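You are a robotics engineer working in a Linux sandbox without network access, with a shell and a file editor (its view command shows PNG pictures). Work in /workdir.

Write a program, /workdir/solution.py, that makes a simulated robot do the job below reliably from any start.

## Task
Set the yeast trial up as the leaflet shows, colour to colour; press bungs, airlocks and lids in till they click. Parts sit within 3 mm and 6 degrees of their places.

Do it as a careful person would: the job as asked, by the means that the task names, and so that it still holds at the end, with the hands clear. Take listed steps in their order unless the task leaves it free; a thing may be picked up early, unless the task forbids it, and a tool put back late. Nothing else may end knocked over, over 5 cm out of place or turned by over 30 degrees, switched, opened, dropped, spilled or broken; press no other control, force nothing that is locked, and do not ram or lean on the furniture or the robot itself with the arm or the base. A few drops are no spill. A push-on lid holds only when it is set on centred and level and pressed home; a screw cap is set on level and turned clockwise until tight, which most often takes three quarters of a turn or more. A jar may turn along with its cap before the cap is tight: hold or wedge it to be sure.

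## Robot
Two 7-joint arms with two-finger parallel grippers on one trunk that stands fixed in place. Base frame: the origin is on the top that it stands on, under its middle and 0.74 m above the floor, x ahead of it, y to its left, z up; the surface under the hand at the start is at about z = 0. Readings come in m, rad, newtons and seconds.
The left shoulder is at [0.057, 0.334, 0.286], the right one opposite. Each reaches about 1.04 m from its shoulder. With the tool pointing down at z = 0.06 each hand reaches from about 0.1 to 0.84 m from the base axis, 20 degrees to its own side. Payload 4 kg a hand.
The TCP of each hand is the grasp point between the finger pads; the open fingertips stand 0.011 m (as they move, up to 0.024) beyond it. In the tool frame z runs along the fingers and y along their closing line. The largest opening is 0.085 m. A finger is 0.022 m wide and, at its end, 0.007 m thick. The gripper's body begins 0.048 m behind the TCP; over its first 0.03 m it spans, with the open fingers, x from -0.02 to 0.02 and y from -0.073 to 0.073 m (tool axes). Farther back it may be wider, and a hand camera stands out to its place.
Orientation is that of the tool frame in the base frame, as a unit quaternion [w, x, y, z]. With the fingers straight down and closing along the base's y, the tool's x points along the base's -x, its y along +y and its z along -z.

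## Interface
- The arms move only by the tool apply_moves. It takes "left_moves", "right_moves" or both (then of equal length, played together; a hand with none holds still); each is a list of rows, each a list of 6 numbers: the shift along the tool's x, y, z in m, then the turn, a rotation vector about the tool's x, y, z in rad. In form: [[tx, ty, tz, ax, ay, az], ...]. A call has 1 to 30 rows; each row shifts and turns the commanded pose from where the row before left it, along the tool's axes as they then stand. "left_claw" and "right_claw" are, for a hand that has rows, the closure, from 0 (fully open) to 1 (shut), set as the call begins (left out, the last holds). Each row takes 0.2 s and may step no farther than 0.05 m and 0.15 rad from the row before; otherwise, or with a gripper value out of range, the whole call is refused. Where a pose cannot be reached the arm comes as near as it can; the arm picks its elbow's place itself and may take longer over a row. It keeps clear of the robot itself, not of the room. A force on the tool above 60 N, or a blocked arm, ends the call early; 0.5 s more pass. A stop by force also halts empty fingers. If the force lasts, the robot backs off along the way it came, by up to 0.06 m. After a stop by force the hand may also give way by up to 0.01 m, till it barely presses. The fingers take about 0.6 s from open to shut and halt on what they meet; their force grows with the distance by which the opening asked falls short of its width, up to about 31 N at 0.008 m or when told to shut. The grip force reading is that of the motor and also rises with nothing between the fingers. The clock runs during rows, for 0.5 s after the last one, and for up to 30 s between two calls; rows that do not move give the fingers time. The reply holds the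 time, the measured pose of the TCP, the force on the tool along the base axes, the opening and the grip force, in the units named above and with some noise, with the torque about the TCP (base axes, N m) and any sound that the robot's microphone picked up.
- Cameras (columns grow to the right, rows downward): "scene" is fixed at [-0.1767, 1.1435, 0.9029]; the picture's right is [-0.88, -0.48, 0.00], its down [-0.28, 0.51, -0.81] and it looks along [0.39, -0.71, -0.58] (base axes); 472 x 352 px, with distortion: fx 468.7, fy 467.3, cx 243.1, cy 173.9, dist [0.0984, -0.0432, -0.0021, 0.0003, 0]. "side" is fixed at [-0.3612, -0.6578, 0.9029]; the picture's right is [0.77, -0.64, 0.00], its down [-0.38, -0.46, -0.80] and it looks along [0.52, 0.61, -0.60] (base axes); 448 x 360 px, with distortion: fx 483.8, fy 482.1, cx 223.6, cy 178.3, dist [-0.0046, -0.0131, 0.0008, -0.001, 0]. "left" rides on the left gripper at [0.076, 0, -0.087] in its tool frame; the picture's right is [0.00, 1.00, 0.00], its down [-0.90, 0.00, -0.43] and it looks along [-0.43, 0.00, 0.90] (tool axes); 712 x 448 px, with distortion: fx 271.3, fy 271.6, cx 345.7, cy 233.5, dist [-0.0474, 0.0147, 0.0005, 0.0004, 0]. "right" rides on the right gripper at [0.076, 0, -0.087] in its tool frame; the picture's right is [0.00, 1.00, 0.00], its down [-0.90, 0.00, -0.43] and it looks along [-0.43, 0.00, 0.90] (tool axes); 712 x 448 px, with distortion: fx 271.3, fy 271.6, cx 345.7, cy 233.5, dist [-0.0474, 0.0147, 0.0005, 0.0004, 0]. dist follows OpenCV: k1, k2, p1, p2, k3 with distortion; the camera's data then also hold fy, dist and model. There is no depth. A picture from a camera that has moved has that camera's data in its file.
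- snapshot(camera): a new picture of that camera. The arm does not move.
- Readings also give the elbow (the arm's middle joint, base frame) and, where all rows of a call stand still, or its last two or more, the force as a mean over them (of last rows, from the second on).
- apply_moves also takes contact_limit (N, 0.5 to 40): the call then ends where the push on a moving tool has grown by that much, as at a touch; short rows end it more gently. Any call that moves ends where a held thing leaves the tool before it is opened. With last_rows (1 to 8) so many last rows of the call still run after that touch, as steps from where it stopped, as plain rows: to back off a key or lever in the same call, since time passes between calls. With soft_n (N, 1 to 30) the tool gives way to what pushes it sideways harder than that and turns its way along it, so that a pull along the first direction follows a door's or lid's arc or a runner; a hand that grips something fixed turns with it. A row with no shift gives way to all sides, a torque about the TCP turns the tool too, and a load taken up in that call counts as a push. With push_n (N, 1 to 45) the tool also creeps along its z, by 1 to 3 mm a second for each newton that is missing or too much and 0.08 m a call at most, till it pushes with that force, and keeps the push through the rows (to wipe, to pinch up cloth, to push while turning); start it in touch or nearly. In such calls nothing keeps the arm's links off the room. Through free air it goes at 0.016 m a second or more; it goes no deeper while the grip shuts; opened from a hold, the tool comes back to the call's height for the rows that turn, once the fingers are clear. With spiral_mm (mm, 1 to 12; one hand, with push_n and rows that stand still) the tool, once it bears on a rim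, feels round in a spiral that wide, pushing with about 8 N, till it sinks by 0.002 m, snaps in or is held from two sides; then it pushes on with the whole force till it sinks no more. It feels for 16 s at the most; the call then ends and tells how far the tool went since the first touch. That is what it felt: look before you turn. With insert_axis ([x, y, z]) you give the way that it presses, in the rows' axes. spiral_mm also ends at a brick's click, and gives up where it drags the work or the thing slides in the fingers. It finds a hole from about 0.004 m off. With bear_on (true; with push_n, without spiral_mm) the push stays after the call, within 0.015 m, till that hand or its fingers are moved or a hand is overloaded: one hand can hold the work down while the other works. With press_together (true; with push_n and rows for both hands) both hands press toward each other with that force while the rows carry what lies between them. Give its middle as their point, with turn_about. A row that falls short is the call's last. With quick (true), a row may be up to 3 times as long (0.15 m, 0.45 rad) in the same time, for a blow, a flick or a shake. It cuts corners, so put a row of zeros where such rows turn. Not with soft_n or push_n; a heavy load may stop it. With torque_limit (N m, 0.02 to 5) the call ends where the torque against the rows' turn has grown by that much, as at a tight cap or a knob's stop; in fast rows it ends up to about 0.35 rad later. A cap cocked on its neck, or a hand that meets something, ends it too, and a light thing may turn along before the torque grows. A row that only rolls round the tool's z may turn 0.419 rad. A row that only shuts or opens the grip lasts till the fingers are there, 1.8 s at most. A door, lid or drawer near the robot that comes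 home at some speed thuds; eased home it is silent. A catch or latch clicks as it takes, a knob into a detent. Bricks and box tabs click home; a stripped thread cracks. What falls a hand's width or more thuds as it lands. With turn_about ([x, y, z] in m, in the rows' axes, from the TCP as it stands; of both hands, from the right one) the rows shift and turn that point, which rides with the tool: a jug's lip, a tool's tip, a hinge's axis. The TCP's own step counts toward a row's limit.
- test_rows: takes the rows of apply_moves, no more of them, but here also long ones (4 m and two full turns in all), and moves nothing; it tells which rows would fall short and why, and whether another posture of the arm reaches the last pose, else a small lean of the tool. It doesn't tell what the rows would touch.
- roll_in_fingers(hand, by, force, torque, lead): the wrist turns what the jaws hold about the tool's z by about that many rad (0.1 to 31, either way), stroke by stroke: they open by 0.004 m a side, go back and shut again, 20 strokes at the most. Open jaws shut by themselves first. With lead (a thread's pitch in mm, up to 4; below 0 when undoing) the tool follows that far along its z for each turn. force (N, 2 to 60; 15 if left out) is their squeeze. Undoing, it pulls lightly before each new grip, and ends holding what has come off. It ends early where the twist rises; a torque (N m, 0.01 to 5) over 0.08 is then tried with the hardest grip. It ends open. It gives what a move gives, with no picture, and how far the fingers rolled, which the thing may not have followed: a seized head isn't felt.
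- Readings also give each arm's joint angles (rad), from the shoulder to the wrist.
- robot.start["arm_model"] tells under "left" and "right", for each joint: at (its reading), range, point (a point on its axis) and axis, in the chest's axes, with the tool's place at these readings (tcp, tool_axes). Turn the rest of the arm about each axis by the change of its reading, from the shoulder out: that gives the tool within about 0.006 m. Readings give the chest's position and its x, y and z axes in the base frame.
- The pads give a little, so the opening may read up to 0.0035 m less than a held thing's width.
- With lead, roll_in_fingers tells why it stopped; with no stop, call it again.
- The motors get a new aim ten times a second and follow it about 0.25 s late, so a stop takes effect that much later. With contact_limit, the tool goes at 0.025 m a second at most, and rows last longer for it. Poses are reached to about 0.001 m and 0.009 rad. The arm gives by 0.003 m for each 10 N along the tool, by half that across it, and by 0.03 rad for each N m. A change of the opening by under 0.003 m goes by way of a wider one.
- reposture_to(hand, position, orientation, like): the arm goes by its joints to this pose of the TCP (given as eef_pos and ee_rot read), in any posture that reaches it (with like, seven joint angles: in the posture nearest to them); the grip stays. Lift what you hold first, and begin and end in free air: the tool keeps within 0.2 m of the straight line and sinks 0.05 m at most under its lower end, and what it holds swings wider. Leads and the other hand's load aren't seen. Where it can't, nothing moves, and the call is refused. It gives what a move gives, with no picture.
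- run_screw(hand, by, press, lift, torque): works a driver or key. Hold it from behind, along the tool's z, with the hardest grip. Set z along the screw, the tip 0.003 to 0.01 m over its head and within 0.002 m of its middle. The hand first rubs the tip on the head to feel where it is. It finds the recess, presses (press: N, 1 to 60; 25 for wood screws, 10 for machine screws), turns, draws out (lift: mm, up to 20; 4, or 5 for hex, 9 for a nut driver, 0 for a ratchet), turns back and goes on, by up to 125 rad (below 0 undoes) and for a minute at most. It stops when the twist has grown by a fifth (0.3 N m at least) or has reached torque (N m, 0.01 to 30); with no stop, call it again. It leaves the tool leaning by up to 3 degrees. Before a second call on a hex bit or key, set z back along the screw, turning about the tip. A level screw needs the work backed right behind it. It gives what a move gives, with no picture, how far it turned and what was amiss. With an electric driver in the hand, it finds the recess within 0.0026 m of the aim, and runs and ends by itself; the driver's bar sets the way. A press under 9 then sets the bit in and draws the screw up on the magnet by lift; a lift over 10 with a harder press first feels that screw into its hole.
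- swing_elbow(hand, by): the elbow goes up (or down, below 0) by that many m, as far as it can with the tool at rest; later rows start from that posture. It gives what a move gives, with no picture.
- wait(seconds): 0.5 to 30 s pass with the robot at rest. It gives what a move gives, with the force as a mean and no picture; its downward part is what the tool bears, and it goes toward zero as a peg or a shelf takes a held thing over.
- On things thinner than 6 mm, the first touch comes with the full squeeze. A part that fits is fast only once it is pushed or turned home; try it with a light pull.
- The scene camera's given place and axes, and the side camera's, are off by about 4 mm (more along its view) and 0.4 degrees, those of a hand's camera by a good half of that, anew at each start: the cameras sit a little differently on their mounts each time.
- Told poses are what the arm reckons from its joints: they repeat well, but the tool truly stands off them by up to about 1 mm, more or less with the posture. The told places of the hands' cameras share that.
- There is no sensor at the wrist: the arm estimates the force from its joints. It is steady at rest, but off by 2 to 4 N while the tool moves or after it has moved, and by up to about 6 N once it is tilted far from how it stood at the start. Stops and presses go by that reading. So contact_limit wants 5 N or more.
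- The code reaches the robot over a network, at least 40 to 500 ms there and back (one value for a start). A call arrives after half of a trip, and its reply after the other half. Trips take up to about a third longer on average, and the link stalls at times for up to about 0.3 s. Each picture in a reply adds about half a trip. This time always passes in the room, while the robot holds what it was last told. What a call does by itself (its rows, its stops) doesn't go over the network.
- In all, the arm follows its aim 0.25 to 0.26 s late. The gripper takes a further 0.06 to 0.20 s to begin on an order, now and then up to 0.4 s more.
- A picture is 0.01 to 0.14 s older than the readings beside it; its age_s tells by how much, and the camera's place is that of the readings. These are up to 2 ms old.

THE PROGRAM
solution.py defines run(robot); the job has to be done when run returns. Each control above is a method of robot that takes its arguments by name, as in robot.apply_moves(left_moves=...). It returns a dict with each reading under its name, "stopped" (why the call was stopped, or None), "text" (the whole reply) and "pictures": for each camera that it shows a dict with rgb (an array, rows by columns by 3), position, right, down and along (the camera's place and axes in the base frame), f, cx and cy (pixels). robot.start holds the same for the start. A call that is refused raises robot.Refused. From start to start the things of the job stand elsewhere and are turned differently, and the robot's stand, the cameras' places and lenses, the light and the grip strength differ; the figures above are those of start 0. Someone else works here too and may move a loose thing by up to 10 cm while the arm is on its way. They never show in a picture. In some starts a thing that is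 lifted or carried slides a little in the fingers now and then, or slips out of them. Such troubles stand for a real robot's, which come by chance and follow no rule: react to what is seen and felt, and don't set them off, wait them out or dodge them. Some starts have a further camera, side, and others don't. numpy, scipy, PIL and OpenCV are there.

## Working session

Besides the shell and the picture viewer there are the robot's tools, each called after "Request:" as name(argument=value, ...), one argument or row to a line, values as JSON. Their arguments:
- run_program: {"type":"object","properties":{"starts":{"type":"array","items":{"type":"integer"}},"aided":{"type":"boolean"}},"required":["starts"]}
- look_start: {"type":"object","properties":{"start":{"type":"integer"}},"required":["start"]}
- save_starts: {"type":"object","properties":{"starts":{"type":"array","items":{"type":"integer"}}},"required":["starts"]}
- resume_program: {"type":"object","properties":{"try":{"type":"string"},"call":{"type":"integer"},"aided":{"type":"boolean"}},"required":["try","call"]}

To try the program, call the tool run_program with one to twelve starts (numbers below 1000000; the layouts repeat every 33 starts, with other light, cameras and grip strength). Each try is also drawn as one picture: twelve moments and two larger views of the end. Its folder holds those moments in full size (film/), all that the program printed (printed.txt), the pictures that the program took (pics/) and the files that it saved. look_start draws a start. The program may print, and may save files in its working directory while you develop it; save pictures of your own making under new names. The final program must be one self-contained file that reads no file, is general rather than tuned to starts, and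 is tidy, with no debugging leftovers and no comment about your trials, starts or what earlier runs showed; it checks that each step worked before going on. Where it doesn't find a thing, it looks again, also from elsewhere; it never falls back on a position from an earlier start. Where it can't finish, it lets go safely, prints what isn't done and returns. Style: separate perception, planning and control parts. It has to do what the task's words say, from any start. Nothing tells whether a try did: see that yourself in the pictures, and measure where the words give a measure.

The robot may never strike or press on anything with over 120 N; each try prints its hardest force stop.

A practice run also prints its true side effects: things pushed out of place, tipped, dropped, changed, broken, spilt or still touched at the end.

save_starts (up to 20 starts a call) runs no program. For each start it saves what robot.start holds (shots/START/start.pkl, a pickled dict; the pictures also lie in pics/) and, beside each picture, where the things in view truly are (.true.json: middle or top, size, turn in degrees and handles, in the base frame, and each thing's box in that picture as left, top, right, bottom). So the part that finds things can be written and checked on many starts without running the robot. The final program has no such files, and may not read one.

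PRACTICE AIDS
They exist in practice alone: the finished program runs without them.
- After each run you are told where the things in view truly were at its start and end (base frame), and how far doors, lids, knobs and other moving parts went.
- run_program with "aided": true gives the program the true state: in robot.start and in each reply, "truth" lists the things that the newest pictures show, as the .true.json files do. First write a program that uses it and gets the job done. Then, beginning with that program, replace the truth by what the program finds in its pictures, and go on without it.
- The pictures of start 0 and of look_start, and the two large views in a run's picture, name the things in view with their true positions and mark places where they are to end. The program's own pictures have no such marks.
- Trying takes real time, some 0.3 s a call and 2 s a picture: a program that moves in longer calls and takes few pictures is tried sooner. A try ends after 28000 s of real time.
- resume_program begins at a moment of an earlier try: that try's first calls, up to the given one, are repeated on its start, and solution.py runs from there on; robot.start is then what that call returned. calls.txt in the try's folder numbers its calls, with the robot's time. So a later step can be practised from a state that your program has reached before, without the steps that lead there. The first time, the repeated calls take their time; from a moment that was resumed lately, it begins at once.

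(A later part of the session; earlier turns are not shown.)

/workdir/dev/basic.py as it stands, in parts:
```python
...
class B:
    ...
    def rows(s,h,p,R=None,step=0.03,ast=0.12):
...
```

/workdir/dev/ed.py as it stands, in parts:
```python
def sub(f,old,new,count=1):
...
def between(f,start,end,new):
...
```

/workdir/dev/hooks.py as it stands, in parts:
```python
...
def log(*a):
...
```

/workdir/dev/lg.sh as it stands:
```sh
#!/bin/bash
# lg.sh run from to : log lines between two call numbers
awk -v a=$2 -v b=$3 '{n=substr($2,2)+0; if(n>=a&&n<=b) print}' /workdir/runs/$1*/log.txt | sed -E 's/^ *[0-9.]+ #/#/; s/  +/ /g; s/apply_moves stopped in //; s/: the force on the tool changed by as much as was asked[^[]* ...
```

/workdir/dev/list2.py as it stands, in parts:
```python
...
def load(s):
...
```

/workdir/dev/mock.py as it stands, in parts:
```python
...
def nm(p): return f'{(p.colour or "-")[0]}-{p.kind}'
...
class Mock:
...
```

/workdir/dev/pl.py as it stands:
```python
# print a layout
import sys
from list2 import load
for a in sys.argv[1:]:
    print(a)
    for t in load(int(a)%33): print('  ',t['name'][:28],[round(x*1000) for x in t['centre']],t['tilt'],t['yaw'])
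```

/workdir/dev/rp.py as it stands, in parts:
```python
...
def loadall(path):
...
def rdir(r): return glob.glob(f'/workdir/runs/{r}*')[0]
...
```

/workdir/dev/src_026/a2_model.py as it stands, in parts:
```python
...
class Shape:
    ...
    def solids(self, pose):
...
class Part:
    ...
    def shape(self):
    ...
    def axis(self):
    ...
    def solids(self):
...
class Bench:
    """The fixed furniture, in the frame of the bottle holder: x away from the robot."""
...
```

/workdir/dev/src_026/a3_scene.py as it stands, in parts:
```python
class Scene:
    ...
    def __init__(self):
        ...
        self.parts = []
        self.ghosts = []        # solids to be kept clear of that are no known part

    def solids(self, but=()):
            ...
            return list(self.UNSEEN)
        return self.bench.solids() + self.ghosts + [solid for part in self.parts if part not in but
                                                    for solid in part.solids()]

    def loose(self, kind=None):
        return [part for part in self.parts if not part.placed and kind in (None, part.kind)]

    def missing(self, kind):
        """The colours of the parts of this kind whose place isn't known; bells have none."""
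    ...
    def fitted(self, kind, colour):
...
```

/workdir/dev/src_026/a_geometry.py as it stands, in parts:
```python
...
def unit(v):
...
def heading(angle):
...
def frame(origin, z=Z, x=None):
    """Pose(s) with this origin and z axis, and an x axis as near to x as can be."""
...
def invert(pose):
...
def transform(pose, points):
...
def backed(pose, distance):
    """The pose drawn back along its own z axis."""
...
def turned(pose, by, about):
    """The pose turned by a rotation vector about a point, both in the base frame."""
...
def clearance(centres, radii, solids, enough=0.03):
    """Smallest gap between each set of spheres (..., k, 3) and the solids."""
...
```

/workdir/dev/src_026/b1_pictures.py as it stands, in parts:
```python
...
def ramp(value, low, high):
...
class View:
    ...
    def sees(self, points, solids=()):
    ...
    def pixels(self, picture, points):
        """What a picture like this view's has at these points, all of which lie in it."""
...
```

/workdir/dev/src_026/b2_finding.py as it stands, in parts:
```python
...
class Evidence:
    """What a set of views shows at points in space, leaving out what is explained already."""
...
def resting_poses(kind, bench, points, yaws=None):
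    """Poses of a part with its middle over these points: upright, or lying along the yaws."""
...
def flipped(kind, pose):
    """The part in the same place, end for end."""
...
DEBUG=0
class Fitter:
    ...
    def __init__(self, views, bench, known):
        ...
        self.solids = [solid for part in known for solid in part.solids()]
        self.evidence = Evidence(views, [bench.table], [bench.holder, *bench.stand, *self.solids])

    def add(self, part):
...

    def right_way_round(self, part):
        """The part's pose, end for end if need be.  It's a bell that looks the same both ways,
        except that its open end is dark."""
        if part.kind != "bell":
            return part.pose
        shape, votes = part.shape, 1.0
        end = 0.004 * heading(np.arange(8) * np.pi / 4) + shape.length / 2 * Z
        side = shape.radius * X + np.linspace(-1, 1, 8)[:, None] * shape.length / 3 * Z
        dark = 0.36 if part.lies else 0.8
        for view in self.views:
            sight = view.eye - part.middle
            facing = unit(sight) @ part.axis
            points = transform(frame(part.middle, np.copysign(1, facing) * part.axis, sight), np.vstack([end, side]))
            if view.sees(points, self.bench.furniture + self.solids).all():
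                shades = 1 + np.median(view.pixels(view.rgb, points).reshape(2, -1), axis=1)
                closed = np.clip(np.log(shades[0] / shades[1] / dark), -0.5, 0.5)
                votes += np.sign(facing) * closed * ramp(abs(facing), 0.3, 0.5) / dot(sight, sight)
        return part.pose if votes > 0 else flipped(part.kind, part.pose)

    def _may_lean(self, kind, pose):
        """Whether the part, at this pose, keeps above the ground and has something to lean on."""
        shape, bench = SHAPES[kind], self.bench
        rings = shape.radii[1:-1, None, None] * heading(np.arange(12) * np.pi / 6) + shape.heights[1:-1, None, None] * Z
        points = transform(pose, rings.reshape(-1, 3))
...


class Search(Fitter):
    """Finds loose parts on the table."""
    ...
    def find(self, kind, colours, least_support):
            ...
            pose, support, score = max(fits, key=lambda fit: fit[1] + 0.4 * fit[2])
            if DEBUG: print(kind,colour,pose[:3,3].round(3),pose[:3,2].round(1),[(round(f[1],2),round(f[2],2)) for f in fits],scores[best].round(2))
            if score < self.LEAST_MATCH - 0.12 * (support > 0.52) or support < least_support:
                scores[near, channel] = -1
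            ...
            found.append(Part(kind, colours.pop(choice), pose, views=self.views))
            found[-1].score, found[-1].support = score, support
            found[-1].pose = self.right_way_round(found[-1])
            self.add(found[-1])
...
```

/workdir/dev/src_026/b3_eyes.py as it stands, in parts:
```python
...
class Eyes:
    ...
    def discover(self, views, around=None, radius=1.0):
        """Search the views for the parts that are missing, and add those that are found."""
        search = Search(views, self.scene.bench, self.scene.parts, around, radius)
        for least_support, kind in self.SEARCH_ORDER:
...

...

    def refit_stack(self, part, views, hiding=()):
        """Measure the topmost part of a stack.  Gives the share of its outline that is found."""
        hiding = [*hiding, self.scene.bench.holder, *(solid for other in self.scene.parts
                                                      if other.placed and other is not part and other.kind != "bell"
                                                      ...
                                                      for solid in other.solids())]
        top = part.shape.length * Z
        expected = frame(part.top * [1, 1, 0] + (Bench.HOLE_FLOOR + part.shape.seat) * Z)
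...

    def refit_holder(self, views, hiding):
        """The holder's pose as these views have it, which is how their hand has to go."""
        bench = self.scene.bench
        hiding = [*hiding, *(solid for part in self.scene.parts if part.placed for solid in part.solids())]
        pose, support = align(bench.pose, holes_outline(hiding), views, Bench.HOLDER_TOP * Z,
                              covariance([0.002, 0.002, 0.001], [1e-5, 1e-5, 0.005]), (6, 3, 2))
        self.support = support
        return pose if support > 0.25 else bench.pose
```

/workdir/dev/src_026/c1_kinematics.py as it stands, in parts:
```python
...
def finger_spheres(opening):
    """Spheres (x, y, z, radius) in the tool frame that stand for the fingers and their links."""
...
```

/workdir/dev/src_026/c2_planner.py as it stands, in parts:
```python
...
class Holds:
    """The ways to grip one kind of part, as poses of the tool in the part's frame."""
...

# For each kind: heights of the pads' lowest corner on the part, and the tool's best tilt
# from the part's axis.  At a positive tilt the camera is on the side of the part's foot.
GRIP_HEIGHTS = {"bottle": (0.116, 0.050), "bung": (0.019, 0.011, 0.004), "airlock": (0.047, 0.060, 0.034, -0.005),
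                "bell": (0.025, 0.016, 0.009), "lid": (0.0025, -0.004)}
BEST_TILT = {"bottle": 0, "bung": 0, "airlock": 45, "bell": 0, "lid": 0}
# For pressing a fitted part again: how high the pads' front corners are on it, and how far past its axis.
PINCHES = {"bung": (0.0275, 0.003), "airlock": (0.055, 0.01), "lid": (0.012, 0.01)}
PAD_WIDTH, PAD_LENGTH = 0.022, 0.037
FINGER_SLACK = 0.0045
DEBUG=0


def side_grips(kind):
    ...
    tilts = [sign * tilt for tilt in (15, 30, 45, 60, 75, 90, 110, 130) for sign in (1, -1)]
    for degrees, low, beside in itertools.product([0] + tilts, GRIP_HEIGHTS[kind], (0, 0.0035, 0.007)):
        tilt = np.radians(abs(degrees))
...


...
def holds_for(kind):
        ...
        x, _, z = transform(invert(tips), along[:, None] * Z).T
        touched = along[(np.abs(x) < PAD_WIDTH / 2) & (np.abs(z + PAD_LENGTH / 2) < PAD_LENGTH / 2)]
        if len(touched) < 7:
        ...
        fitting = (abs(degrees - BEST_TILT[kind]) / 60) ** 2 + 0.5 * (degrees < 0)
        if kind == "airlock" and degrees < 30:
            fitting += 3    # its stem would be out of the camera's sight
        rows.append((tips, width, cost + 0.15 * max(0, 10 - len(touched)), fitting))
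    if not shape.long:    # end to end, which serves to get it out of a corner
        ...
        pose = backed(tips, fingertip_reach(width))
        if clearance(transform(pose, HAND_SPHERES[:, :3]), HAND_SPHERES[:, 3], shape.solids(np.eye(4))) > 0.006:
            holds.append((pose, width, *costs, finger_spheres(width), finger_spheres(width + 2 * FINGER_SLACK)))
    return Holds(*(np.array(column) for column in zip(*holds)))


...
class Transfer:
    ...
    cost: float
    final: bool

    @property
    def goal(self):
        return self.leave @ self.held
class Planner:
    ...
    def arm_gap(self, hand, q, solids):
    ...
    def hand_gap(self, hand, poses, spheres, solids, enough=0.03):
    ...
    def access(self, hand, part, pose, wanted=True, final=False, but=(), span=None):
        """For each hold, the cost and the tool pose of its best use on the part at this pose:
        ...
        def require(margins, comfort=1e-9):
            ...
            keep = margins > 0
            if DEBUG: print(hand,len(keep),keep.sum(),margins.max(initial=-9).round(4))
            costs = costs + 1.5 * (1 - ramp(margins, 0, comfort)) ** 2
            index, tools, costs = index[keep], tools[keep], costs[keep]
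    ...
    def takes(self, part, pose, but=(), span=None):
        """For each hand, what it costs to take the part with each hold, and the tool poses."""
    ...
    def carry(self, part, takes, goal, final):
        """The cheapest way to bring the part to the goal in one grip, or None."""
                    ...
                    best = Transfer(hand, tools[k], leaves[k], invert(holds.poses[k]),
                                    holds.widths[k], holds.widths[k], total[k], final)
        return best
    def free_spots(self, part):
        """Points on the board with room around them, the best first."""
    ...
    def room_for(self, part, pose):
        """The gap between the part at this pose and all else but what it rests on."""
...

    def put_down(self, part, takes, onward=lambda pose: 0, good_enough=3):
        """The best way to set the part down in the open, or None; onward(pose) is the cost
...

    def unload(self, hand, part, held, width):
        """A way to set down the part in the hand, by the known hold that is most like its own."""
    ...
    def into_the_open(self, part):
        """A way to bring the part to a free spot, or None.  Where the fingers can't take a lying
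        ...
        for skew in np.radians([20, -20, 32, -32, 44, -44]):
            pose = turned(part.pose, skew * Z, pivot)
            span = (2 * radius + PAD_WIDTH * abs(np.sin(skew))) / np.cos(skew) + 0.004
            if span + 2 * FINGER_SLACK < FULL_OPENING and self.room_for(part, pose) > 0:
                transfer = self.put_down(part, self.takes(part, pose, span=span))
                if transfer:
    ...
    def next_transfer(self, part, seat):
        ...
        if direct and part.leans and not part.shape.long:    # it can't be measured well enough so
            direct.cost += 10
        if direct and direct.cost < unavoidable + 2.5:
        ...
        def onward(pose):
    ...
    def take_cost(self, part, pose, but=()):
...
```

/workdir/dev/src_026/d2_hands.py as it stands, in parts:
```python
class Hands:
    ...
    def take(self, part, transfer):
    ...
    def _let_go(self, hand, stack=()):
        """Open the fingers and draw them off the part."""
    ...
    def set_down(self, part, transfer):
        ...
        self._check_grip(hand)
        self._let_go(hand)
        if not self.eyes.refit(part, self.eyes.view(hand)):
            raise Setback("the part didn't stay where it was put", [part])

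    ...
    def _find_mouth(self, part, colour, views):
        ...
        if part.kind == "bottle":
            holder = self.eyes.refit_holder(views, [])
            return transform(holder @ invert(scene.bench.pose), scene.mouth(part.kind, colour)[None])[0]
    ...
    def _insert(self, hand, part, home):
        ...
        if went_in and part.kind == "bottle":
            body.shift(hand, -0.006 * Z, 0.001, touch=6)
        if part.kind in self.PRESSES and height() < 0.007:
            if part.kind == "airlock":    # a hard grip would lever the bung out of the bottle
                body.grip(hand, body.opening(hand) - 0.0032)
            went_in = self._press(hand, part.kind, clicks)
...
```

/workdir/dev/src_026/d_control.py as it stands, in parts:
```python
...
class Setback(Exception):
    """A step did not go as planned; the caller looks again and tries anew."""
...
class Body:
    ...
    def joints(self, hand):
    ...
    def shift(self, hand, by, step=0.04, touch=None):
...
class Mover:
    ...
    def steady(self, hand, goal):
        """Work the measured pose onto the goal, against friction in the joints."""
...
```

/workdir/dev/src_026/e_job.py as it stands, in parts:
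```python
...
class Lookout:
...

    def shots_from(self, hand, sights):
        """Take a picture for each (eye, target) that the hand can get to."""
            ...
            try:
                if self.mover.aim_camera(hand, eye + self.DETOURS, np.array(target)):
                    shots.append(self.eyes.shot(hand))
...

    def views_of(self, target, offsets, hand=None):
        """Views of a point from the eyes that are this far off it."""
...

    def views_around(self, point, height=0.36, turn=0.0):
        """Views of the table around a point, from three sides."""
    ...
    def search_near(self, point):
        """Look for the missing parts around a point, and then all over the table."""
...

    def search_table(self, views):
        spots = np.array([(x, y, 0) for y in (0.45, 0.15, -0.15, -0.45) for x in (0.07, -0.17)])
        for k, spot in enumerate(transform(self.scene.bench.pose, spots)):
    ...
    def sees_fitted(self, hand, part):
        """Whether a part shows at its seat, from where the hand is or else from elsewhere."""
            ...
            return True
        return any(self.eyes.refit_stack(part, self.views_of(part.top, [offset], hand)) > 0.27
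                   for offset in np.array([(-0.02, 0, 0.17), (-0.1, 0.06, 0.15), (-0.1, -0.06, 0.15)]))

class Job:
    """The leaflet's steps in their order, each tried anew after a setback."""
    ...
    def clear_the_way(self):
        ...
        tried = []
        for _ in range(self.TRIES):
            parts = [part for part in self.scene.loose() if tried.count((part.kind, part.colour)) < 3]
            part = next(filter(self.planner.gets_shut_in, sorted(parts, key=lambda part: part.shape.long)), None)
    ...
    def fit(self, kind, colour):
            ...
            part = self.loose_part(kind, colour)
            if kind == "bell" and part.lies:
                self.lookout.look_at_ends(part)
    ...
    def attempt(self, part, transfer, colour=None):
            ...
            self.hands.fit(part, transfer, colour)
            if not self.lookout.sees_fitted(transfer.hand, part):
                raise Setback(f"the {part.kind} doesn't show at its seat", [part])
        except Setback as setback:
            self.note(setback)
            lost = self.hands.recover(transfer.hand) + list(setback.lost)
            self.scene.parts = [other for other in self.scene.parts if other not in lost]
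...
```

```bash
cd /workdir; cat dev/rp.py; python3 dev/pl.py 21; W=400 dev/lg.sh 026_start87 26 26; tail -5 runs/026_start87/log.txt | cut -c1-200; cat runs/026_start87/printed.txt; H=110 ZM=2 N=3 NOL=1 python3 dev/v2.py 026_start87 447 0 28 28 42
```

```text
from common import *
exec(source())
def loadall(path):
    f=open(path,'rb'); out=[]
    while True:
        try: out.append(pickle.load(f))
        except EOFError: return out
def rdir(r): return glob.glob(f'/workdir/runs/{r}*')[0]
def shots(r):
    R=loadall(rdir(r)+'/shots.pkl'); M={}
    for x in R:
        if x['mount'] is not None: M[x['hand']]=x['mount'],x['wood']
    for h in HANDS:
        if h not in M:
            X_=[x for x in R if x['hand']==h]; P=[dict(x['pic'],rgb=cv2.imdecode(x['pic']['rgb'],1)) for x in X_]; m=find_mount(P)[0]
            M[h]=m,wood_chroma([View(p,x['tool']@m,[Solid(*o) for o in x['occ']]) for p,x in zip(P,X_)])
    for x in R:
        if x['hand'] in M: x['mount'],x['wood']=M[x['hand']]
    return R
def view_of(x):
    p=dict(x['pic']); p['rgb']=cv2.imdecode(p['rgb'],1)
    v=View(p,x['tool']@x['mount'],[Solid(*o) for o in x['occ']]); v.tool=x['tool']; v.classify(x['wood']); v.rec=x; return v
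def survey_of(r):
    R=shots(r); k=next((i for i,x in enumerate(R) if x['parts']),len(R)); return [view_of(x) for x in R[:min(k,12)]],R
def truths(recs):
    T=[]
    for x in recs:
        for t in x['truth'] or []:
            if kind_of(t['name']) and not any(u['name']==t['name'] and norm(np.array(u['centre'])-t['centre'])<0.01 for u in T): T.append(t)
    return T
def crop(v,pt,half=40,z=4,img=None):
    px=v.project(np.array(pt)[None])[0][0]; M=np.array([[z,0,half*z-px[0]*z],[0,z,half*z-px[1]*z]])
    return cv2.warpAffine(np.ascontiguousarray(v.rgb[...,::-1] if img is None else img),M,(2*half*z,2*half*z),flags=cv2.INTER_CUBIC),M
def draw(im,M,v,kind,colour,pose,col=(0,255,0),solids=()):
    p=part_outline(kind,colour,solids)(pose,v)[0]
    for q in v.project(p)[0]: cv2.circle(im,tuple(np.round(M@np.append(q,1)).astype(int)),1,col,-1)
def lookimg(v):
    L=v.looks.astype(int); return np.clip(np.dstack([L[...,2]+L[...,3]*.6,L[...,1]+L[...,3]*.6,L[...,0]+L[...,1]+L[...,3]*.6]),0,255).astype(np.uint8)
21
   red-labelled trial bottle [192, 342, 80] 0 46.0
   airlock bell [162, 66, 30] 0 -4.0
   yellow-labelled trial bottle [379, 605, 28] 90 2.0
   airlock bell [268, -240, 30] 0 41.0
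   blue-labelled trial bottle [283, 490, 80] 0 47.0
   airlock bell [382, -378, 10] 89 0.0
   red bung [227, 253, 27] 0 -30.0
   red-footed airlock [445, -1, 28] 90 -22.0
   red airlock lid [225, -186, 19] 0 -157.0
   yellow bung [370, 433, 27] 0 89.0
   yellow-footed airlock [221, -53, 28] 90 44.0
   yellow airlock lid [116, -13, 14] 28 -103.0
   blue bung [435, 433, 27] 0 -69.0
   blue-footed airlock [289, -319, 28] 90 174.0
   blue airlock lid [108, -201, 13] 20 101.0
   yeast trial leaflet [581, 77, 233] 0 -89.0
#26 discover 12 ['r-bottle err[1.3,0.2,-0.8] tilt0/0 m0.87 s0.66','y-bottle err[1.3,0.5,0.2] tilt90/90 m0.64 s0.81','b-bottle err[1.4,0.3,-0.6] tilt0/0 m0.76 s0.70','r-airlock err[2.1,0.7,0] tilt90/90 m0.86 s0.68','y-airlock err[0.1,0.4,-0.1] tilt90/90 m0.87 s0.61','b-airlock err[0.2,2.6,-0.1] tilt90/90 m0.79 s0.50','y-lid err[1.3,0.8,1.1] tilt29/28 m0.92 s0.54','b-lid err[1.7,2.7,0.6] tilt21/20 m
#26 bench [351.2,80.3,-0] ('red','yellow','blue')
#26 == r-airlock right DOWN c2.7 phi75 h12 lean33 w7/7 [447.1,-0.3,28] cpu11
 447.7 #277 discover 3 ['r-airlock err[1.3, -0.0, -0.1] tilt90/90 m0.88 s0.80'] MISSING []
 456.2 #282   reposture left True
 457.1 #284 discover 3 ['r-airlock err[1.4, 0.1, -0.1] tilt90/90 m0.89 s0.80'] MISSING []
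 464.5 #290 discover 3 ['r-airlock err[1.4, -0.1, -0.1] tilt90/90 m0.87 s0.80'] MISSING []
 472.0 #296 discover 3 ['r-airlock err[1.2, -0.1, -0.1] tilt90/90 m0.88 s0.79'] MISSING []
Giving up: the airlock for the red bottle won't go in.
Not done: red airlock, blue airlock, red bell, yellow bell, blue bell, red lid, yellow lid, blue lid
wall909 cpu54 ['the fingers met something@34']
```

View /workdir/dev/a.png

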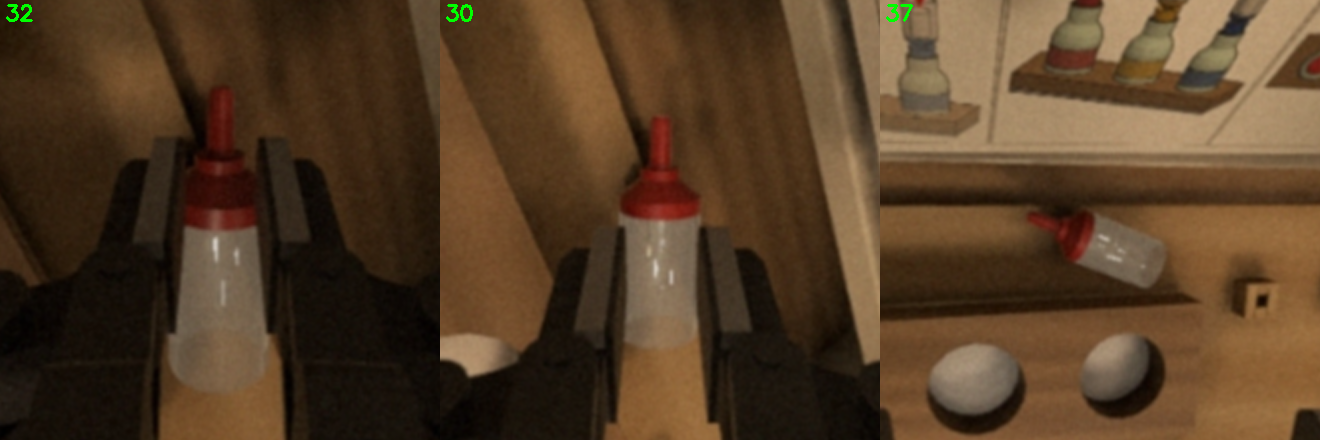

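```bash
cd /workdir; cat > dev/st.py <<'E'
# a Job from a saved state
from mock import *
def state(run,n):
    from rp import rdir
    st=pickle.load(open(f'{rdir(run)}/state{n}.pkl','rb')); m=Mock(0); m.start.update(st['model']); j=Job(m); sc=j.scene
    sc.bench=Bench(st['bench']); sc.order=st['order']; sc.parts=[Part(*p) for p in st['parts']]; return j
def get(j,name): return next(p for p in j.scene.parts if nm(p)==name and not p.placed)
def desc(p,t,pose=None):
    if not t: return None
    H=invert(p.pose if pose is None else pose)@t.take
    return f"{t.hand} c{t.cost:.1f} phi{np.degrees(np.arctan2(-H[2,0],-H[2,2])):.0f} h{H[2,3]*1000:.0f} lean{np.degrees(np.arccos(-t.take[2,2])):.0f} w{t.width*1000:.0f}/{t.span*1000:.0f} final{t.final} goal tilt{np.degrees(np.arccos(np.clip(t.goal[2,2],-1,1))):.0f}"
E
cat > dev/t55.py <<'E'
from st import *
import mock
j=state('026_start87',41); p=get(j,'r-airlock'); pl=j.planner; print(p.pose[:3,3],p.top,j.scene.bench.pose[:3,3])
low, high, radius = max(p.shape.blocks, key=lambda block: block[2])
pivot = p.pose[:3, 3] + (low + high) / 2 * p.axis
print(pl.take_cost(p,p.pose))
for skew in np.radians([0,-20, -32, -44]):
    pose = turned(p.pose, skew * Z, pivot)
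    span = (2 * radius + PAD_WIDTH * abs(np.sin(skew))) / np.cos(skew) + 0.004
    print(np.degrees(skew),span,pl.room_for(p,pose))
    mock.DEBUG=1
    print(pl.access('right',p,pose,span=span if skew else None)[0].min()); mock.DEBUG=0
E
cd dev; export OPENBLAS_NUM_THREADS=1; python3 t55.py
```

```text
[0.4506 0.045  0.0279] [ 0.4176 -0.0366  0.0279] [ 0.3512  0.0803 -0.    ]
inf
0.0 0.036000000000000004 0.005904509763085611
right 3672 1020 0.5407
right 1020 349 0.0018
right 349 0 -0.0006
right 0 0 -9.0
right 0 0 -9.0
inf
-20.0 0.04606103387308563 -0.00016407214432414413
right 3000 860 0.5426
right 860 247 0.0018
right 247 246 0.001
right 246 0 -0.0033
right 0 0 -9.0
right 0 0 -9.0
inf
-32.0 0.05548083464959229 -0.0019652850873513247
right 3000 860 0.5441
right 860 247 0.0018
right 247 243 0.001
right 243 2 0.0031
right 2 2 0.0025
right 2 2 0.007
right 2 2 0.1982
right 2 2 0.1115
right 2 2 0.22
1.31106484796556
-44.0 0.06973038795828936 -0.0022777012265326677
right 3000 860 0.5459
right 860 247 0.0018
right 247 243 0.001
right 243 9 0.0051
right 9 9 0.0051
right 9 9 0.01
right 9 5 0.22
right 5 5 0.22
right 5 4 0.22
0.7690661033550077
```

```bash
cd /workdir; cat > dev/t56.py <<'E'
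from st import *
from rp import loadall,rdir
j=state('026_start87',41); p=get(j,'r-airlock'); pl=j.planner
for n,name,k,r in loadall(rdir('026_start87')+'/calls.pkl'):
    if n in(33,34):
        j.body.readings=r; T=j.body.pose('right'); print(n,r['text'][:600]); print(invert(p.pose)@T)
        F=finger_spheres(r['right_gripper_width'])
        for nme,S in (('part',p.solids()),('holder',[j.scene.bench.holder]),('stand',j.scene.bench.stand),('board',[j.scene.bench.board])):
            print(nme,pl.hand_gap('right',T,F,S),pl.hand_gap('right',T,HAND_SPHERES,S),pl.arm_gap('right',j.body.joints('right'),S))
j=state('026_start87',26); p=get(j,'r-airlock'); t=j.planner.into_the_open(p); print(t.take, desc(p,t))
E
cd dev; export OPENBLAS_NUM_THREADS=1; python3 t56.py
```

```text
33 time_s: 72.4
left_eef_pos: [0.2104, 0.5892, 0.3813]
left_ee_rot: [-0.002, 0.868, 0.497, 0.001]
left_wrist_force: [-0.3, 1.6, 1.3]
left_moment: [-0.34, 0.1, 0.18]
left_gripper_width: 0.0852
left_gripper_force: 0.0
left_joint angles: [-0.298, -0.072, 0.698, 1.674, 0.047, 1.518, -0.047]
left_elbow: [0.0328, 0.3289, 0.7059]
right_eef_pos: [0.4407, 0.0306, 0.0575]
right_ee_rot: [0.139, 0.779, 0.561, 0.244]
right_wrist_force: [0.5, -1.5, 0.5]
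right_moment: [0.33, 0.24, 0.11]
right_gripper_width: 0.0163
right_gripper_force: 0.0
right_joint angles: [1.129, 0.714, 0.173, 2.009, 1.398, 0.332, -1.098]
ri
[[-0.1193  0.8716  0.4754 -0.0038]
 [ 0.2244  0.4901 -0.8423  0.0296]
 [-0.9672  0.0062 -0.2541  0.017 ]
 [ 0.      0.      0.      1.    ]]
part -0.002225955968969482 0.03 [0.03]
holder 0.006207348286177864 0.03 [0.03]
stand 0.011337425319429363 0.03 [0.03]
board 0.014662106984416327 0.03 [0.03]
34 time_s: 74.2
left_eef_pos: [0.2104, 0.5892, 0.3813]
left_ee_rot: [-0.002, 0.868, 0.497, 0.001]
left_wrist_force: [-0.3, 1.4, 1.3]
left_moment: [-0.27, 0.07, 0.24]
left_gripper_width: 0.0852
left_gripper_force: 0.1
left_joint angles: [-0.298, -0.072, 0.698, 1.674, 0.047, 1.518, -0.047]
left_elbow: [0.0328, 0.3289, 0.7059]
right_eef_pos: [0.4485, 0.0315, 0.0507]
right_ee_rot: [0.138, 0.78, 0.56, 0.244]
right_wrist_force: [1.4, 0.3, 2.5]
right_moment: [0.07, 0.28, 0.04]
right_gripper_width: 0.0163
right_gripper_force: 0.1
right_joint angles: [1.121, 0.735, 0.183, 1.995, 1.417, 0.316, -1.112]
righ
[[-0.1167  0.8726  0.4742  0.0031]
 [ 0.2262  0.4883 -0.8429  0.0228]
 [-0.9671  0.0089 -0.2544  0.0133]
 [ 0.      0.      0.      1.    ]]
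part -0.006107367451856906 0.03 [0.03]
holder 0.003819927758407775 0.03 [0.03]
stand 0.0034954050218745022 0.03 [0.03]
board 0.007855364449601783 0.03 [0.03]
[[ 0.2355  0.8101  0.537   0.4486]
 [ 0.9454 -0.319   0.0667  0.0334]
 [ 0.2254  0.4919 -0.841   0.0474]
 [ 0.      0.      0.      1.    ]] right c2.7 phi75 h12 lean33 w7/7 finalFalse goal tilt90
```

```bash
cd /workdir; cat dev/t42.py; cat > dev/t57.py <<'E'
# per carry of short parts: ratings, slides, errors from logs
import re,glob,sys
for f in sorted(glob.glob(f'/workdir/runs/{sys.argv[1]}*/log.txt')):
    cur=None; rows=[]
    for l in open(f):
        if '== ' in l: cur=[l.split('== ')[1].split(' [')[0],l.split()[1]]; rows.append(cur)
        m=re.search(r'hand (\S+) s([\d.-]+) d (\[.*?\]) (\S+)deg (?:err(\[.*?\]) tilt(\d+)/(\d+))?',l)
        if m and cur: cur.append((float(m[2]),eval(m[3]),eval(m[5]) if m[5] else None,(int(m[6]),int(m[7])) if m[5] else None))
    for r in rows:
        if len(r)<3 or not re.search('bung|bell|lid',r[0]): continue
        H=r[2:]; rat=[h[0] for h in H]; sl=[sum(x*x for x in h[1])**.5 for h in H]; tl=[abs(h[3][0]-h[3][1]) for h in H if h[3]]
        if max(sl)>1.5 or min(rat)<max(rat)-.15 or max(tl,default=0)>3 or min(rat)<.45:
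            print(f.split('/')[3][9:],r[1],r[0][:40],'r',rat[:6],'slide',[round(s,1) for s in sl[:6]],'tilterr',tl[:6])
E
python3 dev/t57.py 026; python3 dev/t57.py 025
```

```text
# true motion of held parts in the tool frame
from rp import *
for d in sorted(glob.glob('/workdir/runs/02[56]*')):
    R=loadall(d+'/shots.pkl'); prev=None; out=[]; first=[]
    for x in R:
        if not x['load']: prev=None; continue
        k,c,h=x['load'][0]; mid=transform(x['tool']@h,SHAPES[k].length/2*Z[None])[0]
        T=[t for t in x['truth'] or [] if kind_of(t['name'])==k and (k=='bell' or colour_of(t['name'])==c)]
        T=[t for t in T if norm(mid-t['centre'])<0.03]
        if not T: out.append(f"{x['n']} {k} NO TRUTH"); continue
        t=min(T,key=lambda t:norm(mid-t['centre'])); loc=transform(invert(x['tool']),np.array([t['centre']]))[0]
        ax=min(true_axes(t),key=lambda a:min(angle_between(a,(x['tool']@h)[:3,2]),angle_between(-a,(x['tool']@h)[:3,2])))@x['tool'][:3,:3]; ang=np.degrees(np.arctan2(ax[0],-ax[2]))
        ref=prev or (transform(h,SHAPES[k].length/2*Z[None])[0],np.degrees(np.arctan2(h[0,2],-h[2,2])))
        da=(ang-ref[1]+90)%180-90
        if norm(loc-ref[0])>0.0025 or abs(da)>5: out.append(f"{x['n']} {k} {'' if prev else 'FIRST'} d{((loc-ref[0])*1000).round(1)} {da:.0f}deg down{(-x['tool'][2,:3]).round(1)} w{x['width']*1000:.1f}")
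        prev=loc,ang
    print(d[-7:],*out,sep='\n   ')
70 #295 --bell left FIT yellow c0.1 phi-0 h50 le r [0.61, 0.62, 0.66, 0.57] slide [1.7, 0.0, 0.1, 0.0] tilterr [1, 1, 1, 1]
70 #401 r-lid left DOWN c5.0 phi75 h19 lean40 w3 r [0.89, 0.59] slide [0.0, 1.8] tilterr [0, 4]
70 #425 r-lid left FIT red c0.0 phi0 h26 lean0 w r [0.8, 0.8, 0.82, 0.8, 0.82, 0.81] slide [0.4, 0.0, 0.0, 0.0, 0.0, 0.0] tilterr [180, 180, 180, 180, 180, 180]
71 #436 r-lid right FIT red c0.4 phi15 h28 lean1 r [0.78, 0.8, 0.82, 0.82] slide [0.2, 1.6, 0.0, 0.0] tilterr [1, 1, 1, 1]
73 #100 y-bung left FIT yellow c2.7 phi75 h36 le r [0.7, 0.35, 0.43, 0.38, 0.38, 0.39] slide [0.9, 1.1, 0.1, 0.0, 0.5, 0.0] tilterr [0, 8, 8, 8, 9, 9]
73 #245 b-bung left FIT blue c0.1 phi0 h43 lean0 r [0.79, 0.73, 0.76, 0.76] slide [0.0, 2.3, 0.0, 0.0] tilterr [0, 2, 2, 2]
74 #347 --bell left FIT yellow c0.0 phi-0 h50 le r [0.54, 0.44, 0.6, 0.47] slide [0.6, 0.0, 0.0, 0.0] tilterr [0, 0, 0, 0]
74 #371 --bell left FIT red c0.0 phi0 h50 lean0  r [0.58, 0.43, 0.48, 0.45] slide [0.2, 0.2, 0.0, 0.0] tilterr [0, 0, 0, 0]
78 #347 --bell left FIT yellow c0.0 phi0 h50 lea r [0.51, 0.41, 0.58, 0.44] slide [0.0, 0.0, 1.2, 0.0] tilterr [1, 1, 1, 1]
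78 #373 --bell right FIT red c0.0 phi0 h50 lean0 r [0.53, 0.39, 0.57, 0.35] slide [0.0, 0.0, 0.0, 0.0] tilterr [1, 1, 1, 1]
78 #470 r-lid left FIT red c0.0 phi-0 h26 lean0  r [0.77, 0.75, 0.75, 0.74] slide [0.0, 0.4, 0.3, 0.0] tilterr [3, 3, 4, 4]
86 #370 --bell left FIT red c3.8 phi90 h36 lean1 r [0.78, 0.57, 0.59, 0.58] slide [0.0, 0.6, 0.1, 0.0] tilterr [1, 2, 2, 2]
90 #335 --bell right FIT yellow c0.0 phi0 h50 le r [0.52, 0.47, 0.53, 0.44] slide [0.0, 0.0, 0.2, 0.0] tilterr [1, 1, 1, 1]
90 #391 --bell left FIT blue c0.0 phi0 h50 lean0 r [0.62, 0.45, 0.57, 0.45] slide [0.3, 0.6, 0.0, 0.1] tilterr [1, 0, 0, 0]
94 #297 --bell right FIT yellow c0.0 phi0 h50 le r [0.49, 0.43, 0.55, 0.51] slide [0.0, 0.3, 0.3, 0.2] tilterr [0, 0, 0, 0]
97 #357 --bell left FIT red c0.0 phi0 h50 lean0  r [0.59, 0.43, 0.57, 0.48] slide [1.9, 0.3, 0.2, 0.1] tilterr [0, 0, 0, 0]
33 #327 --bell right FIT yellow c0.0 phi0 h50 le r [0.49, 0.44, 0.51, 0.45] slide [0.2, 1.8, 0.1, 0.1] tilterr [1, 1, 1, 2]
33 #375 --bell right FIT blue c0.0 phi0 h50 lean r [0.6, 0.48, 0.57, 0.44] slide [0.9, 1.5, 0.1, 0.1] tilterr [0, 1, 1, 3]
33 #396 y-lid left FIT yellow c0.0 phi0 h26 lean r [0.69, 0.64, 0.66, 0.64] slide [0.5, 0.8, 0.1, 4.3] tilterr [1, 1, 1, 1]
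33 #436 r-lid left FIT red c0.0 phi-0 h26 lean27 r [0.77, 0.72, 0.72, 0.71] slide [1.1, 0.2, 0.1, 0.1] tilterr [0, 4, 4, 4]
35 #33 --bell left DOWN c0.1 phi15 h43 lean15 w r [0.61, 0.61] slide [3.7, 0.9] tilterr [8, 6]
35 #361 --bell left FIT blue c0.5 phi15 h52 lean r [0.56, 0.49, 0.43, 0.5] slide [1.9, 0.1, 0.1, 1.2] tilterr [4, 2, 2, 2]
35 #521 b-lid right FIT blue c0.0 phi0 h26 lean0 r [0.72, 0.68, 0.72, 0.71] slide [1.2, 3.3, 0.2, 0.1] tilterr [0, 5, 5, 5]
37 #355 --bell left FIT yellow c0.0 phi-0 h50 le r [0.56, 0.46, 0.57, 0.48] slide [0.7, 1.6, 2.9, 0.4] tilterr [0, 2, 1, 1]
38 #277 --bell right FIT yellow c0.0 phi-0 h50 l r [0.52, 0.43, 0.55, 0.45] slide [1.4, 0.1, 0.2, 0.0] tilterr [0, 1, 1, 1]
38 #303 --bell left FIT red c2.7 phi-60 h47 lean r [0.44, 0.54, 0.64, 0.64, 0.62, 0.64] slide [1.8, 11.9, 1.3, 0.3, 2.1, 2.2] tilterr [0, 13, 16, 20, 31, 28]
38 #366 --bell left FIT blue c0.3 phi0 h50 lean0 r [0.62, 0.47, 0.53, 0.46] slide [1.8, 0.1, 0.2, 0.2] tilterr [1, 2, 2, 3]
41 #199 y-bung right FIT yellow c0.0 phi-0 h43 l r [0.74, 0.64, 0.71, 0.7, 0.72, 0.71] slide [0.1, 5.3, 0.0, 0.1, 0.1, 0.0] tilterr [0, 0, 1, 2, 2, 2]
46 #30 y-bung right DOWN c0.2 phi15 h37 lean15  r [0.65, 0.52] slide [0.1, 6.8] tilterr [1, 2]
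46 #334 --bell right FIT yellow c0.0 phi0 h50 le r [0.48, 0.51, 0.52, 0.49] slide [1.9, 0.2, 0.2, 0.0] tilterr [1, 3, 3, 3]
46 #361 --bell right FIT red c0.3 phi15 h52 lean r [0.43, 0.48, 0.5, 0.49] slide [0.9, 0.1, 0.0, 0.5] tilterr [0, 1, 1, 1]
53 #322 --bell left FIT yellow c0.0 phi0 h50 lea r [0.56, 0.57, 0.58, 0.56] slide [0.3, 1.1, 0.2, 1.8] tilterr [1, 1, 1, 0]
53 #347 --bell left DOWN c2.6 phi45 h34 lean45 w r [0.62, 0.69, 0.75, 0.75] slide [3.8, 3.4, 1.4, 0.1] tilterr [1, 179, 178, 180]
53 #370 --bell right FIT red c0.6 phi15 h52 lean r [0.59, 0.57, 0.55] slide [0.1, 0.9, 0.1] tilterr [180, 178, 178]
53 #451 r-lid left FIT red c0.0 phi-0 h26 lean0  r [0.64, 0.61, 0.66, 0.61, 0.61, 0.63] slide [0.5, 0.1, 0.6, 0.2, 1.8, 0.6] tilterr [1, 0, 0, 2, 1, 1]
55 #324 --bell right FIT yellow c0.0 phi0 h50 le r [0.48, 0.36, 0.46, 0.32] slide [0.5, 1.5, 1.1, 1.9] tilterr [1, 1, 2, 1]
55 #351 --bell right FIT red c0.0 phi0 h50 lean0 r [0.38, 0.48, 0.61, 0.5] slide [20.6, 11.9, 0.1, 1.7] tilterr [14, 3, 3, 25]
55 #372 --bell right FIT blue c0.0 phi0 h50 lean r [0.46, 0.37, 0.44, 0.4] slide [0.7, 2.1, 0.0, 0.2] tilterr [1, 1, 1, 2]
64 #323 --bell left FIT yellow c0.0 phi0 h50 lea r [0.5, 0.36, 0.42, 0.38] slide [0.7, 0.4, 1.9, 0.5] tilterr [1, 0, 1, 0]
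64 #345 --bell left FIT red c2.2 phi75 h42 lean1 r [0.62, 0.5, 0.53, 0.54, 0.53, 0.53] slide [0.7, 2.8, 0.0, 0.3, 0.2, 0.2] tilterr [0, 179, 179, 179, 179, 179]
64 #427 --bell left FIT red c2.3 phi75 h42 lean1 r [0.59, 0.51, 0.54, 0.56, 0.58, 0.55] slide [0.2, 3.3, 0.0, 0.2, 0.0, 0.0] tilterr [1, 176, 176, 175, 178, 178]
```

```bash
cd /workdir/dev; cat ed.py; cat t54.py; cat > e1.py <<'E'
from ed import *
P='c2_planner.py'
sub(P,'''"airlock": (0.047, 0.060, 0.034, -0.005),''','''"airlock": (0.047, 0.060, 0.034, -0.009),''')
sub(P,'''BEST_TILT = {"bottle": 0, "bung": 0, "airlock": 45, "bell": 0, "lid": 0}
''','''FITTING_TILTS = {"bottle": (0, 60), "bung": (0, 20), "airlock": (45, 60), "bell": (0, 15), "lid": (0, 20)}
''')
sub(P,'''# For each kind: heights of the pads' lowest corner on the part, and the tool's best tilt
# from the part's axis.  At a positive tilt the camera is on the side of the part's foot.
''','''# For each kind: heights of the pads' lowest corner on the part; and, for fitting it, the tool's best
# tilt from the part's axis with its leeway.  At a positive tilt the camera is on the side of the foot.
''')
sub(P,'FINGER_SLACK = 0.0045\nDEBUG=0\n','FINGER_SLACK = 0.0045\n')
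sub(P,'''            if DEBUG: print(hand,len(keep),keep.sum(),margins.max(initial=-9).round(4))\n''','')
sub(P,'(0, 0.0035, 0.007)):','(0, 0.002, 0.004, 0.007)):')
between(P,'''        touched = along[(np.abs(x)''','''        if kind == "airlock" and degrees < 30:''','''        touched = (np.abs(x) < PAD_WIDTH / 2) & (np.abs(z + PAD_LENGTH / 2) < PAD_LENGTH / 2)
        if touched.sum() < 7:
            continue
        radii = np.interp(along[touched], shape.heights[1:-1], shape.radii[1:-1])
        bite = -z[touched][radii > radii.max() - 0.0004].min()    # how far the tips pass its thickest part
        if bite < 0.0035:
            continue
        cost += 0.15 * max(0, 10 - touched.sum()) + 300 * max(0, 0.007 - bite)
        best, leeway = FITTING_TILTS[kind]
        fitting = ((abs(degrees) - best) / leeway) ** 2 + 0.5 * (degrees < 0)
''')
sub(P,'''        rows.append((tips, width, cost + 0.15 * max(0, 10 - len(touched)), fitting))''','''        rows.append((tips, 2 * radii.max(), cost, fitting))''')
between(P,'''        if clearance(transform(pose, HAND_SPHERES[:, :3]), HAND_SPHERES[:, 3], shape.solids''','''    return Holds(''','''        opened = finger_spheres(width + 2 * FINGER_SLACK)
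        gaps = [clearance(transform(pose, spheres[:, :3]), spheres[:, 3], shape.solids(np.eye(4)))
                for spheres in (HAND_SPHERES, opened)]
        if gaps[0] > 0.006 and gaps[1] > 0:
            holds.append((pose, width, *costs, finger_spheres(width), opened))
''')
sub(P,'''    final: bool

''','''    final: bool
    rest: np.ndarray    # the pose in which the part ends

''')
sub(P,'holds.widths[k], holds.widths[k], total[k], final)','holds.widths[k], holds.widths[k], total[k], final, goal)')
between(P,'''    def put_down(self''','''    def unload(self''','''    def ways_to_rest(self, kind, spot):
        """Groups of poses in which a part can be let go on a spot, the safest first.  Each comes
        with the pose in which the part then ends, and with a cost for the risk."""
        yaws = np.array([-0.5, 0.5, 1, 0]) * np.pi
        upright = resting_poses(kind, self.scene.bench, spot[None])[0]
        lying = resting_poses(kind, self.scene.bench, np.tile(spot, (len(yaws), 1)), yaws)
        if kind == "airlock":
            return [[(pose, pose, 0) for pose in lying]]
        groups = [[(upright, upright, 0)]]
        if kind == "lid":    # set on its rim at a slant, it falls flat
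            groups.append([(turned(upright, tilt * np.cross(Z, way), upright[:3, 3] + SHAPES[kind].radius * way),
                            upright, tilt) for tilt in (0.45, 0.9) for way in heading(yaws)])
        groups.append([(pose, pose, 8 if kind == "lid" else 2) for pose in lying])
        if kind != "bottle":
            groups.append([(flipped(kind, upright), flipped(kind, upright), 8)])
        return groups

    def put_down(self, part, takes, onward=lambda pose: 0, good_enough=3):
        """The best way to set the part down in the open, or None; onward(pose) is the cost
        of what then remains to be done with it."""
        best, least = None, np.inf
        for group in zip(*(self.ways_to_rest(part.kind, spot) for spot in self.free_spots(part))):
            for goal, rest, risk in itertools.chain(*group):
                transfer = self.room_for(part, goal) > 0.012 and self.carry(part, takes, goal, False)
                if transfer and transfer.cost + risk < least:
                    transfer = replace(transfer, cost=transfer.cost + risk + onward(rest), rest=rest)
                    if transfer.cost < least:
                        best, least = transfer, transfer.cost
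                    if least < good_enough:
                        return best
            if best:
                break
        return best

''')
between(P,'''            pose = turned(part.pose, skew * Z, pivot)
''','''                transfer = self.put_down(part, self.takes(part, pose, span=span))''','''            poses = [backed(turned(part.pose, skew * Z, pivot), by) for by in (0, 0.003, -0.003, 0.006, -0.006)]
            pose = next((pose for pose in poses if self.room_for(part, pose) > 0), None)
            span = (2 * radius + PAD_WIDTH * abs(np.sin(skew))) / np.cos(skew) + 0.004
            if span + 2 * FINGER_SLACK < FULL_OPENING and pose is not None:
''')
sub(P,'direct.cost += 10','direct.cost += 5')

H='d2_hands.py'
sub(H,'''        self._let_go(hand)
        if not self.eyes.refit''','''        self._let_go(hand)
        part.pose = transfer.rest
        if not self.eyes.refit''')
sub(H,'''            body.shift(hand, -0.006 * Z, 0.001, touch=6)
''','''            body.shift(hand, -0.006 * Z, 0.001, touch=6)
        if went_in and part.kind == "bell":    # it drops the rest of the way, and stays where it lands
            self.mover.steady(hand, home)
''')
sub(H,'self.eyes.refit_holder(views, [])','self.eyes.refit_holder(views)')

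E_='b3_eyes.py'
sub(E_,'''def refit_stack(self, part, views, hiding=()):''','''def refit_stack(self, part, views):''')
between(E_,'''        hiding = [*hiding, self.scene.bench.holder''','''        top = part.shape.length * Z''','''        hiding = [self.scene.bench.holder]
        for other in self.scene.parts:
            inside = (part.kind, part.placed) == ("bell", other.placed)
            if other.placed and other is not part and other.kind != "bell" and not inside:
                hiding += other.solids()
''')
sub(E_,'def refit_holder(self, views, hiding):','def refit_holder(self, views):')
sub(E_,'''        hiding = [*hiding, *(solid for part in self.scene.parts if part.placed for solid in part.solids())]''','''        hiding = [solid for part in self.scene.parts if part.placed for solid in part.solids()]''')
sub(E_,'        self.support = support\n','')
sub(E_,'Search(views, self.scene.bench, self.scene.parts, around, radius)','Search(views, self.scene.bench, self.scene.parts + self.scene.doubted, around, radius)')

S='a3_scene.py'
sub(S,'''        self.ghosts = []  ''','''        self.doubted = []       # parts that may be something else, while they are sought elsewhere
        self.ghosts = []  ''')
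between(S,'''        return self.bench.solids() + self.ghosts''','''    def loose(''','''        parts = [part for part in self.parts + self.doubted if part not in but]
        return self.bench.solids() + self.ghosts + [solid for part in parts for solid in part.solids()]

''')

F='b2_finding.py'
sub(F,'DEBUG=0\n','')
between(F,'            if DEBUG: print(kind','            if score < self.LEAST_MATCH','')
sub(F,'            found[-1].score, found[-1].support = score, support\n','')
sub(F,'''        self.evidence = Evidence(views, [bench.table], [bench.holder, *bench.stand, *self.solids])''','''        stand = [replace(solid, half=np.add(solid.half, 0.004)) for solid in bench.stand]
        self.evidence = Evidence(views, [bench.table], [bench.holder, *stand, *self.solids])''')
between(F,'''    def right_way_round(self''','''    def _may_lean''','''    def right_way_round(self, part):
        """The part's pose, end for end if need be.  Bells and lids have the same outline both ways,
        but a bell's open end is darker than its side, and a lid's has a dark groove."""
        shape, votes, ring = part.shape, 1.0, heading(np.arange(8) * np.pi / 4)
        end = 0.004 * ring + shape.length / 2 * Z
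        if part.kind == "bell":
            side = shape.radius * X + np.linspace(-1, 1, 8)[:, None] * shape.length / 3 * Z
            probes, dark = np.vstack([end, side]), 0.36 if part.lies else 0.8
        elif part.kind == "lid":
            probes, dark = np.vstack([end + 0.0102 * ring, end]), 0.75
        else:
            return part.pose
        for view in self.views:
            sight = view.eye - part.middle
            facing = unit(sight) @ part.axis
            points = transform(frame(part.middle, np.copysign(1, facing) * part.axis, sight), probes)
            if view.sees(points, self.bench.furniture + self.solids).all():
                shades = 1 + np.median(view.pixels(view.rgb, points).mean(axis=1).reshape(2, -1), axis=1)
                closed = np.clip(np.log(shades[0] / shades[1] / dark), -0.5, 0.5)
                votes += np.sign(facing) * closed * ramp(abs(facing), 0.3, 0.5) / dot(sight, sight)
        return part.pose if votes > 0 else flipped(part.kind, part.pose)

''')

J='e_job.py'
sub(J,'''    def shots_from(self, hand, sights):''','''    def shots_from(self, hand, sights, detours=DETOURS):''')
sub(J,'eye + self.DETOURS, np.array(target)','eye + detours, np.array(target)')
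between(J,'''    def views_of(self''','''    def views_around(''','''    def views_of(self, target, offsets, hand=None, detours=DETOURS):
        """Views of a point from the eyes that are this far off it."""
        hand = hand or ("left" if target[1] > 0 else "right")
        shots = self.shots_from(hand, [(target + offset, target) for offset in offsets], detours)
        return [self.eyes.view(hand, shot) for shot in shots]

''')
sub(J,'''    def search_table(self, views):
''','''    def finds_elsewhere(self, part):
        """Whether a part is to be found away from its known place.  If not, that place stands."""
        scene = self.scene
        scene.parts.remove(part)
        scene.doubted = [part]
        self.search_near(part.middle)
        scene.doubted = []
        found = part.colour not in scene.missing(part.kind)
        if not found:
            scene.parts.append(part)
        return found

    def search_table(self, views):
''')
between(J,'''        return any(self.eyes.refit_stack(part, self.views_of''','''class Job:''','''        offsets = np.array([(-0.02, 0, 0.17), (-0.04, 0, 0.14), (-0.1, 0.06, 0.15), (-0.1, -0.06, 0.15)])
        return any(self.eyes.refit_stack(part, self.views_of(part.top, [offset], side, self.DETOURS[:1])) > 0.27
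                   for side in (hand, other_hand(hand)) for offset in offsets)


''')
between(J,'''        for _ in range(self.TRIES):
            if self.scene.fitted(kind, colour):''','''            if kind == "bell" and part.lies:''','''        for tried in range(self.TRIES):
            if self.scene.fitted(kind, colour):
                break
            if tried == self.TRIES // 2:    # what was taken for the part may be something else
                self.lookout.finds_elsewhere(self.loose_part(kind, colour))
            part = self.loose_part(kind, colour)
''')
sub(J,'if kind == "bell" and part.lies:','if kind in ("bell", "lid") and part.lies:')
between(J,'''            if not self.lookout.sees_fitted(transfer.hand, part):''','''        except Setback as setback:
            self.note(setback)
            lost''','''            if not self.lookout.sees_fitted(transfer.hand, part) and self.lookout.finds_elsewhere(part):
                raise Setback(f"the {part.kind} hasn't stayed at its seat")
''')
E
python3 e1.py; grep -n "score\|support" hooks.py
```

```text
def sub(f,old,new,count=1):
    p='/workdir/src/'+f; s=open(p).read(); assert s.count(old)>=1,(f,old[:60]); assert count==0 or s.count(old)==count,(f,old[:60],s.count(old)); open(p,'w').write(s.replace(old,new))
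def between(f,start,end,new):
    p='/workdir/src/'+f; s=open(p).read(); assert s.count(start)==1,(f,start,s.count(start)); a=s.index(start); b=s.index(end,a+1) if end else len(s); open(p,'w').write(s[:a]+new+s[b:])
from rp import *
import collections
S=collections.defaultdict(list)
for r in sorted(glob.glob('/workdir/runs/026*')):
    for x in shots(r.split('/')[-1]):
        if x['load']: continue
        v=None; eye=(x['tool']@x['mount'])[:3,3]
        for p in x['parts']:
            p=Part(*p)
            if p.kind!='lid' or p.placed or norm(eye-p.middle)>.4: continue
            T=[t for t in x['truth'] or [] if kind_of(t['name'])=='lid' and colour_of(t['name'])==p.colour and norm(p.middle-t['centre'])<.003]
            sight=eye-p.middle; facing=unit(sight)@p.axis
            if not T or abs(facing)<.5: continue
            v=v or view_of(x); loc=frame(p.middle,np.sign(facing)*p.axis,sight); ring=heading(np.arange(16)*np.pi/8)
            P=transform(loc,np.vstack([.0142*ring,.005*ring])+.0065*Z)
            if not v.sees(P,[s for q in x['parts'] if q[2] is not p.pose for s in Part(*q).solids()]+Bench(x['bench']).furniture).all(): continue
            a,b=1+v.pixels(v.rgb,P).reshape(2,-1).mean(1)
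            S[T[0]['tilt']>90,norm(sight)<.27].append((a/b,f"{r[-2:]}:{x['n']}{p.colour[0]}"))
for k,L in S.items():
    L.sort(); print(k,len(L),[(round(float(a),2),b) for a,b in L[:6]+L[-3:]])
48:    log('discover',len(views),[f'{nm(p)} {err(p)} m{p.score:.2f} s{p.support:.2f}' for p in s.scene.parts if p not in ST['old']],'MISSING',[(k,s.scene.missing(k)) for k in STEPS if s.scene.missing(k)])
56:hook(Eyes,'refit_holder',lambda s,r,*a:log('  holder',f's{s.support:.2f}',mm(r[:3,3])))
```

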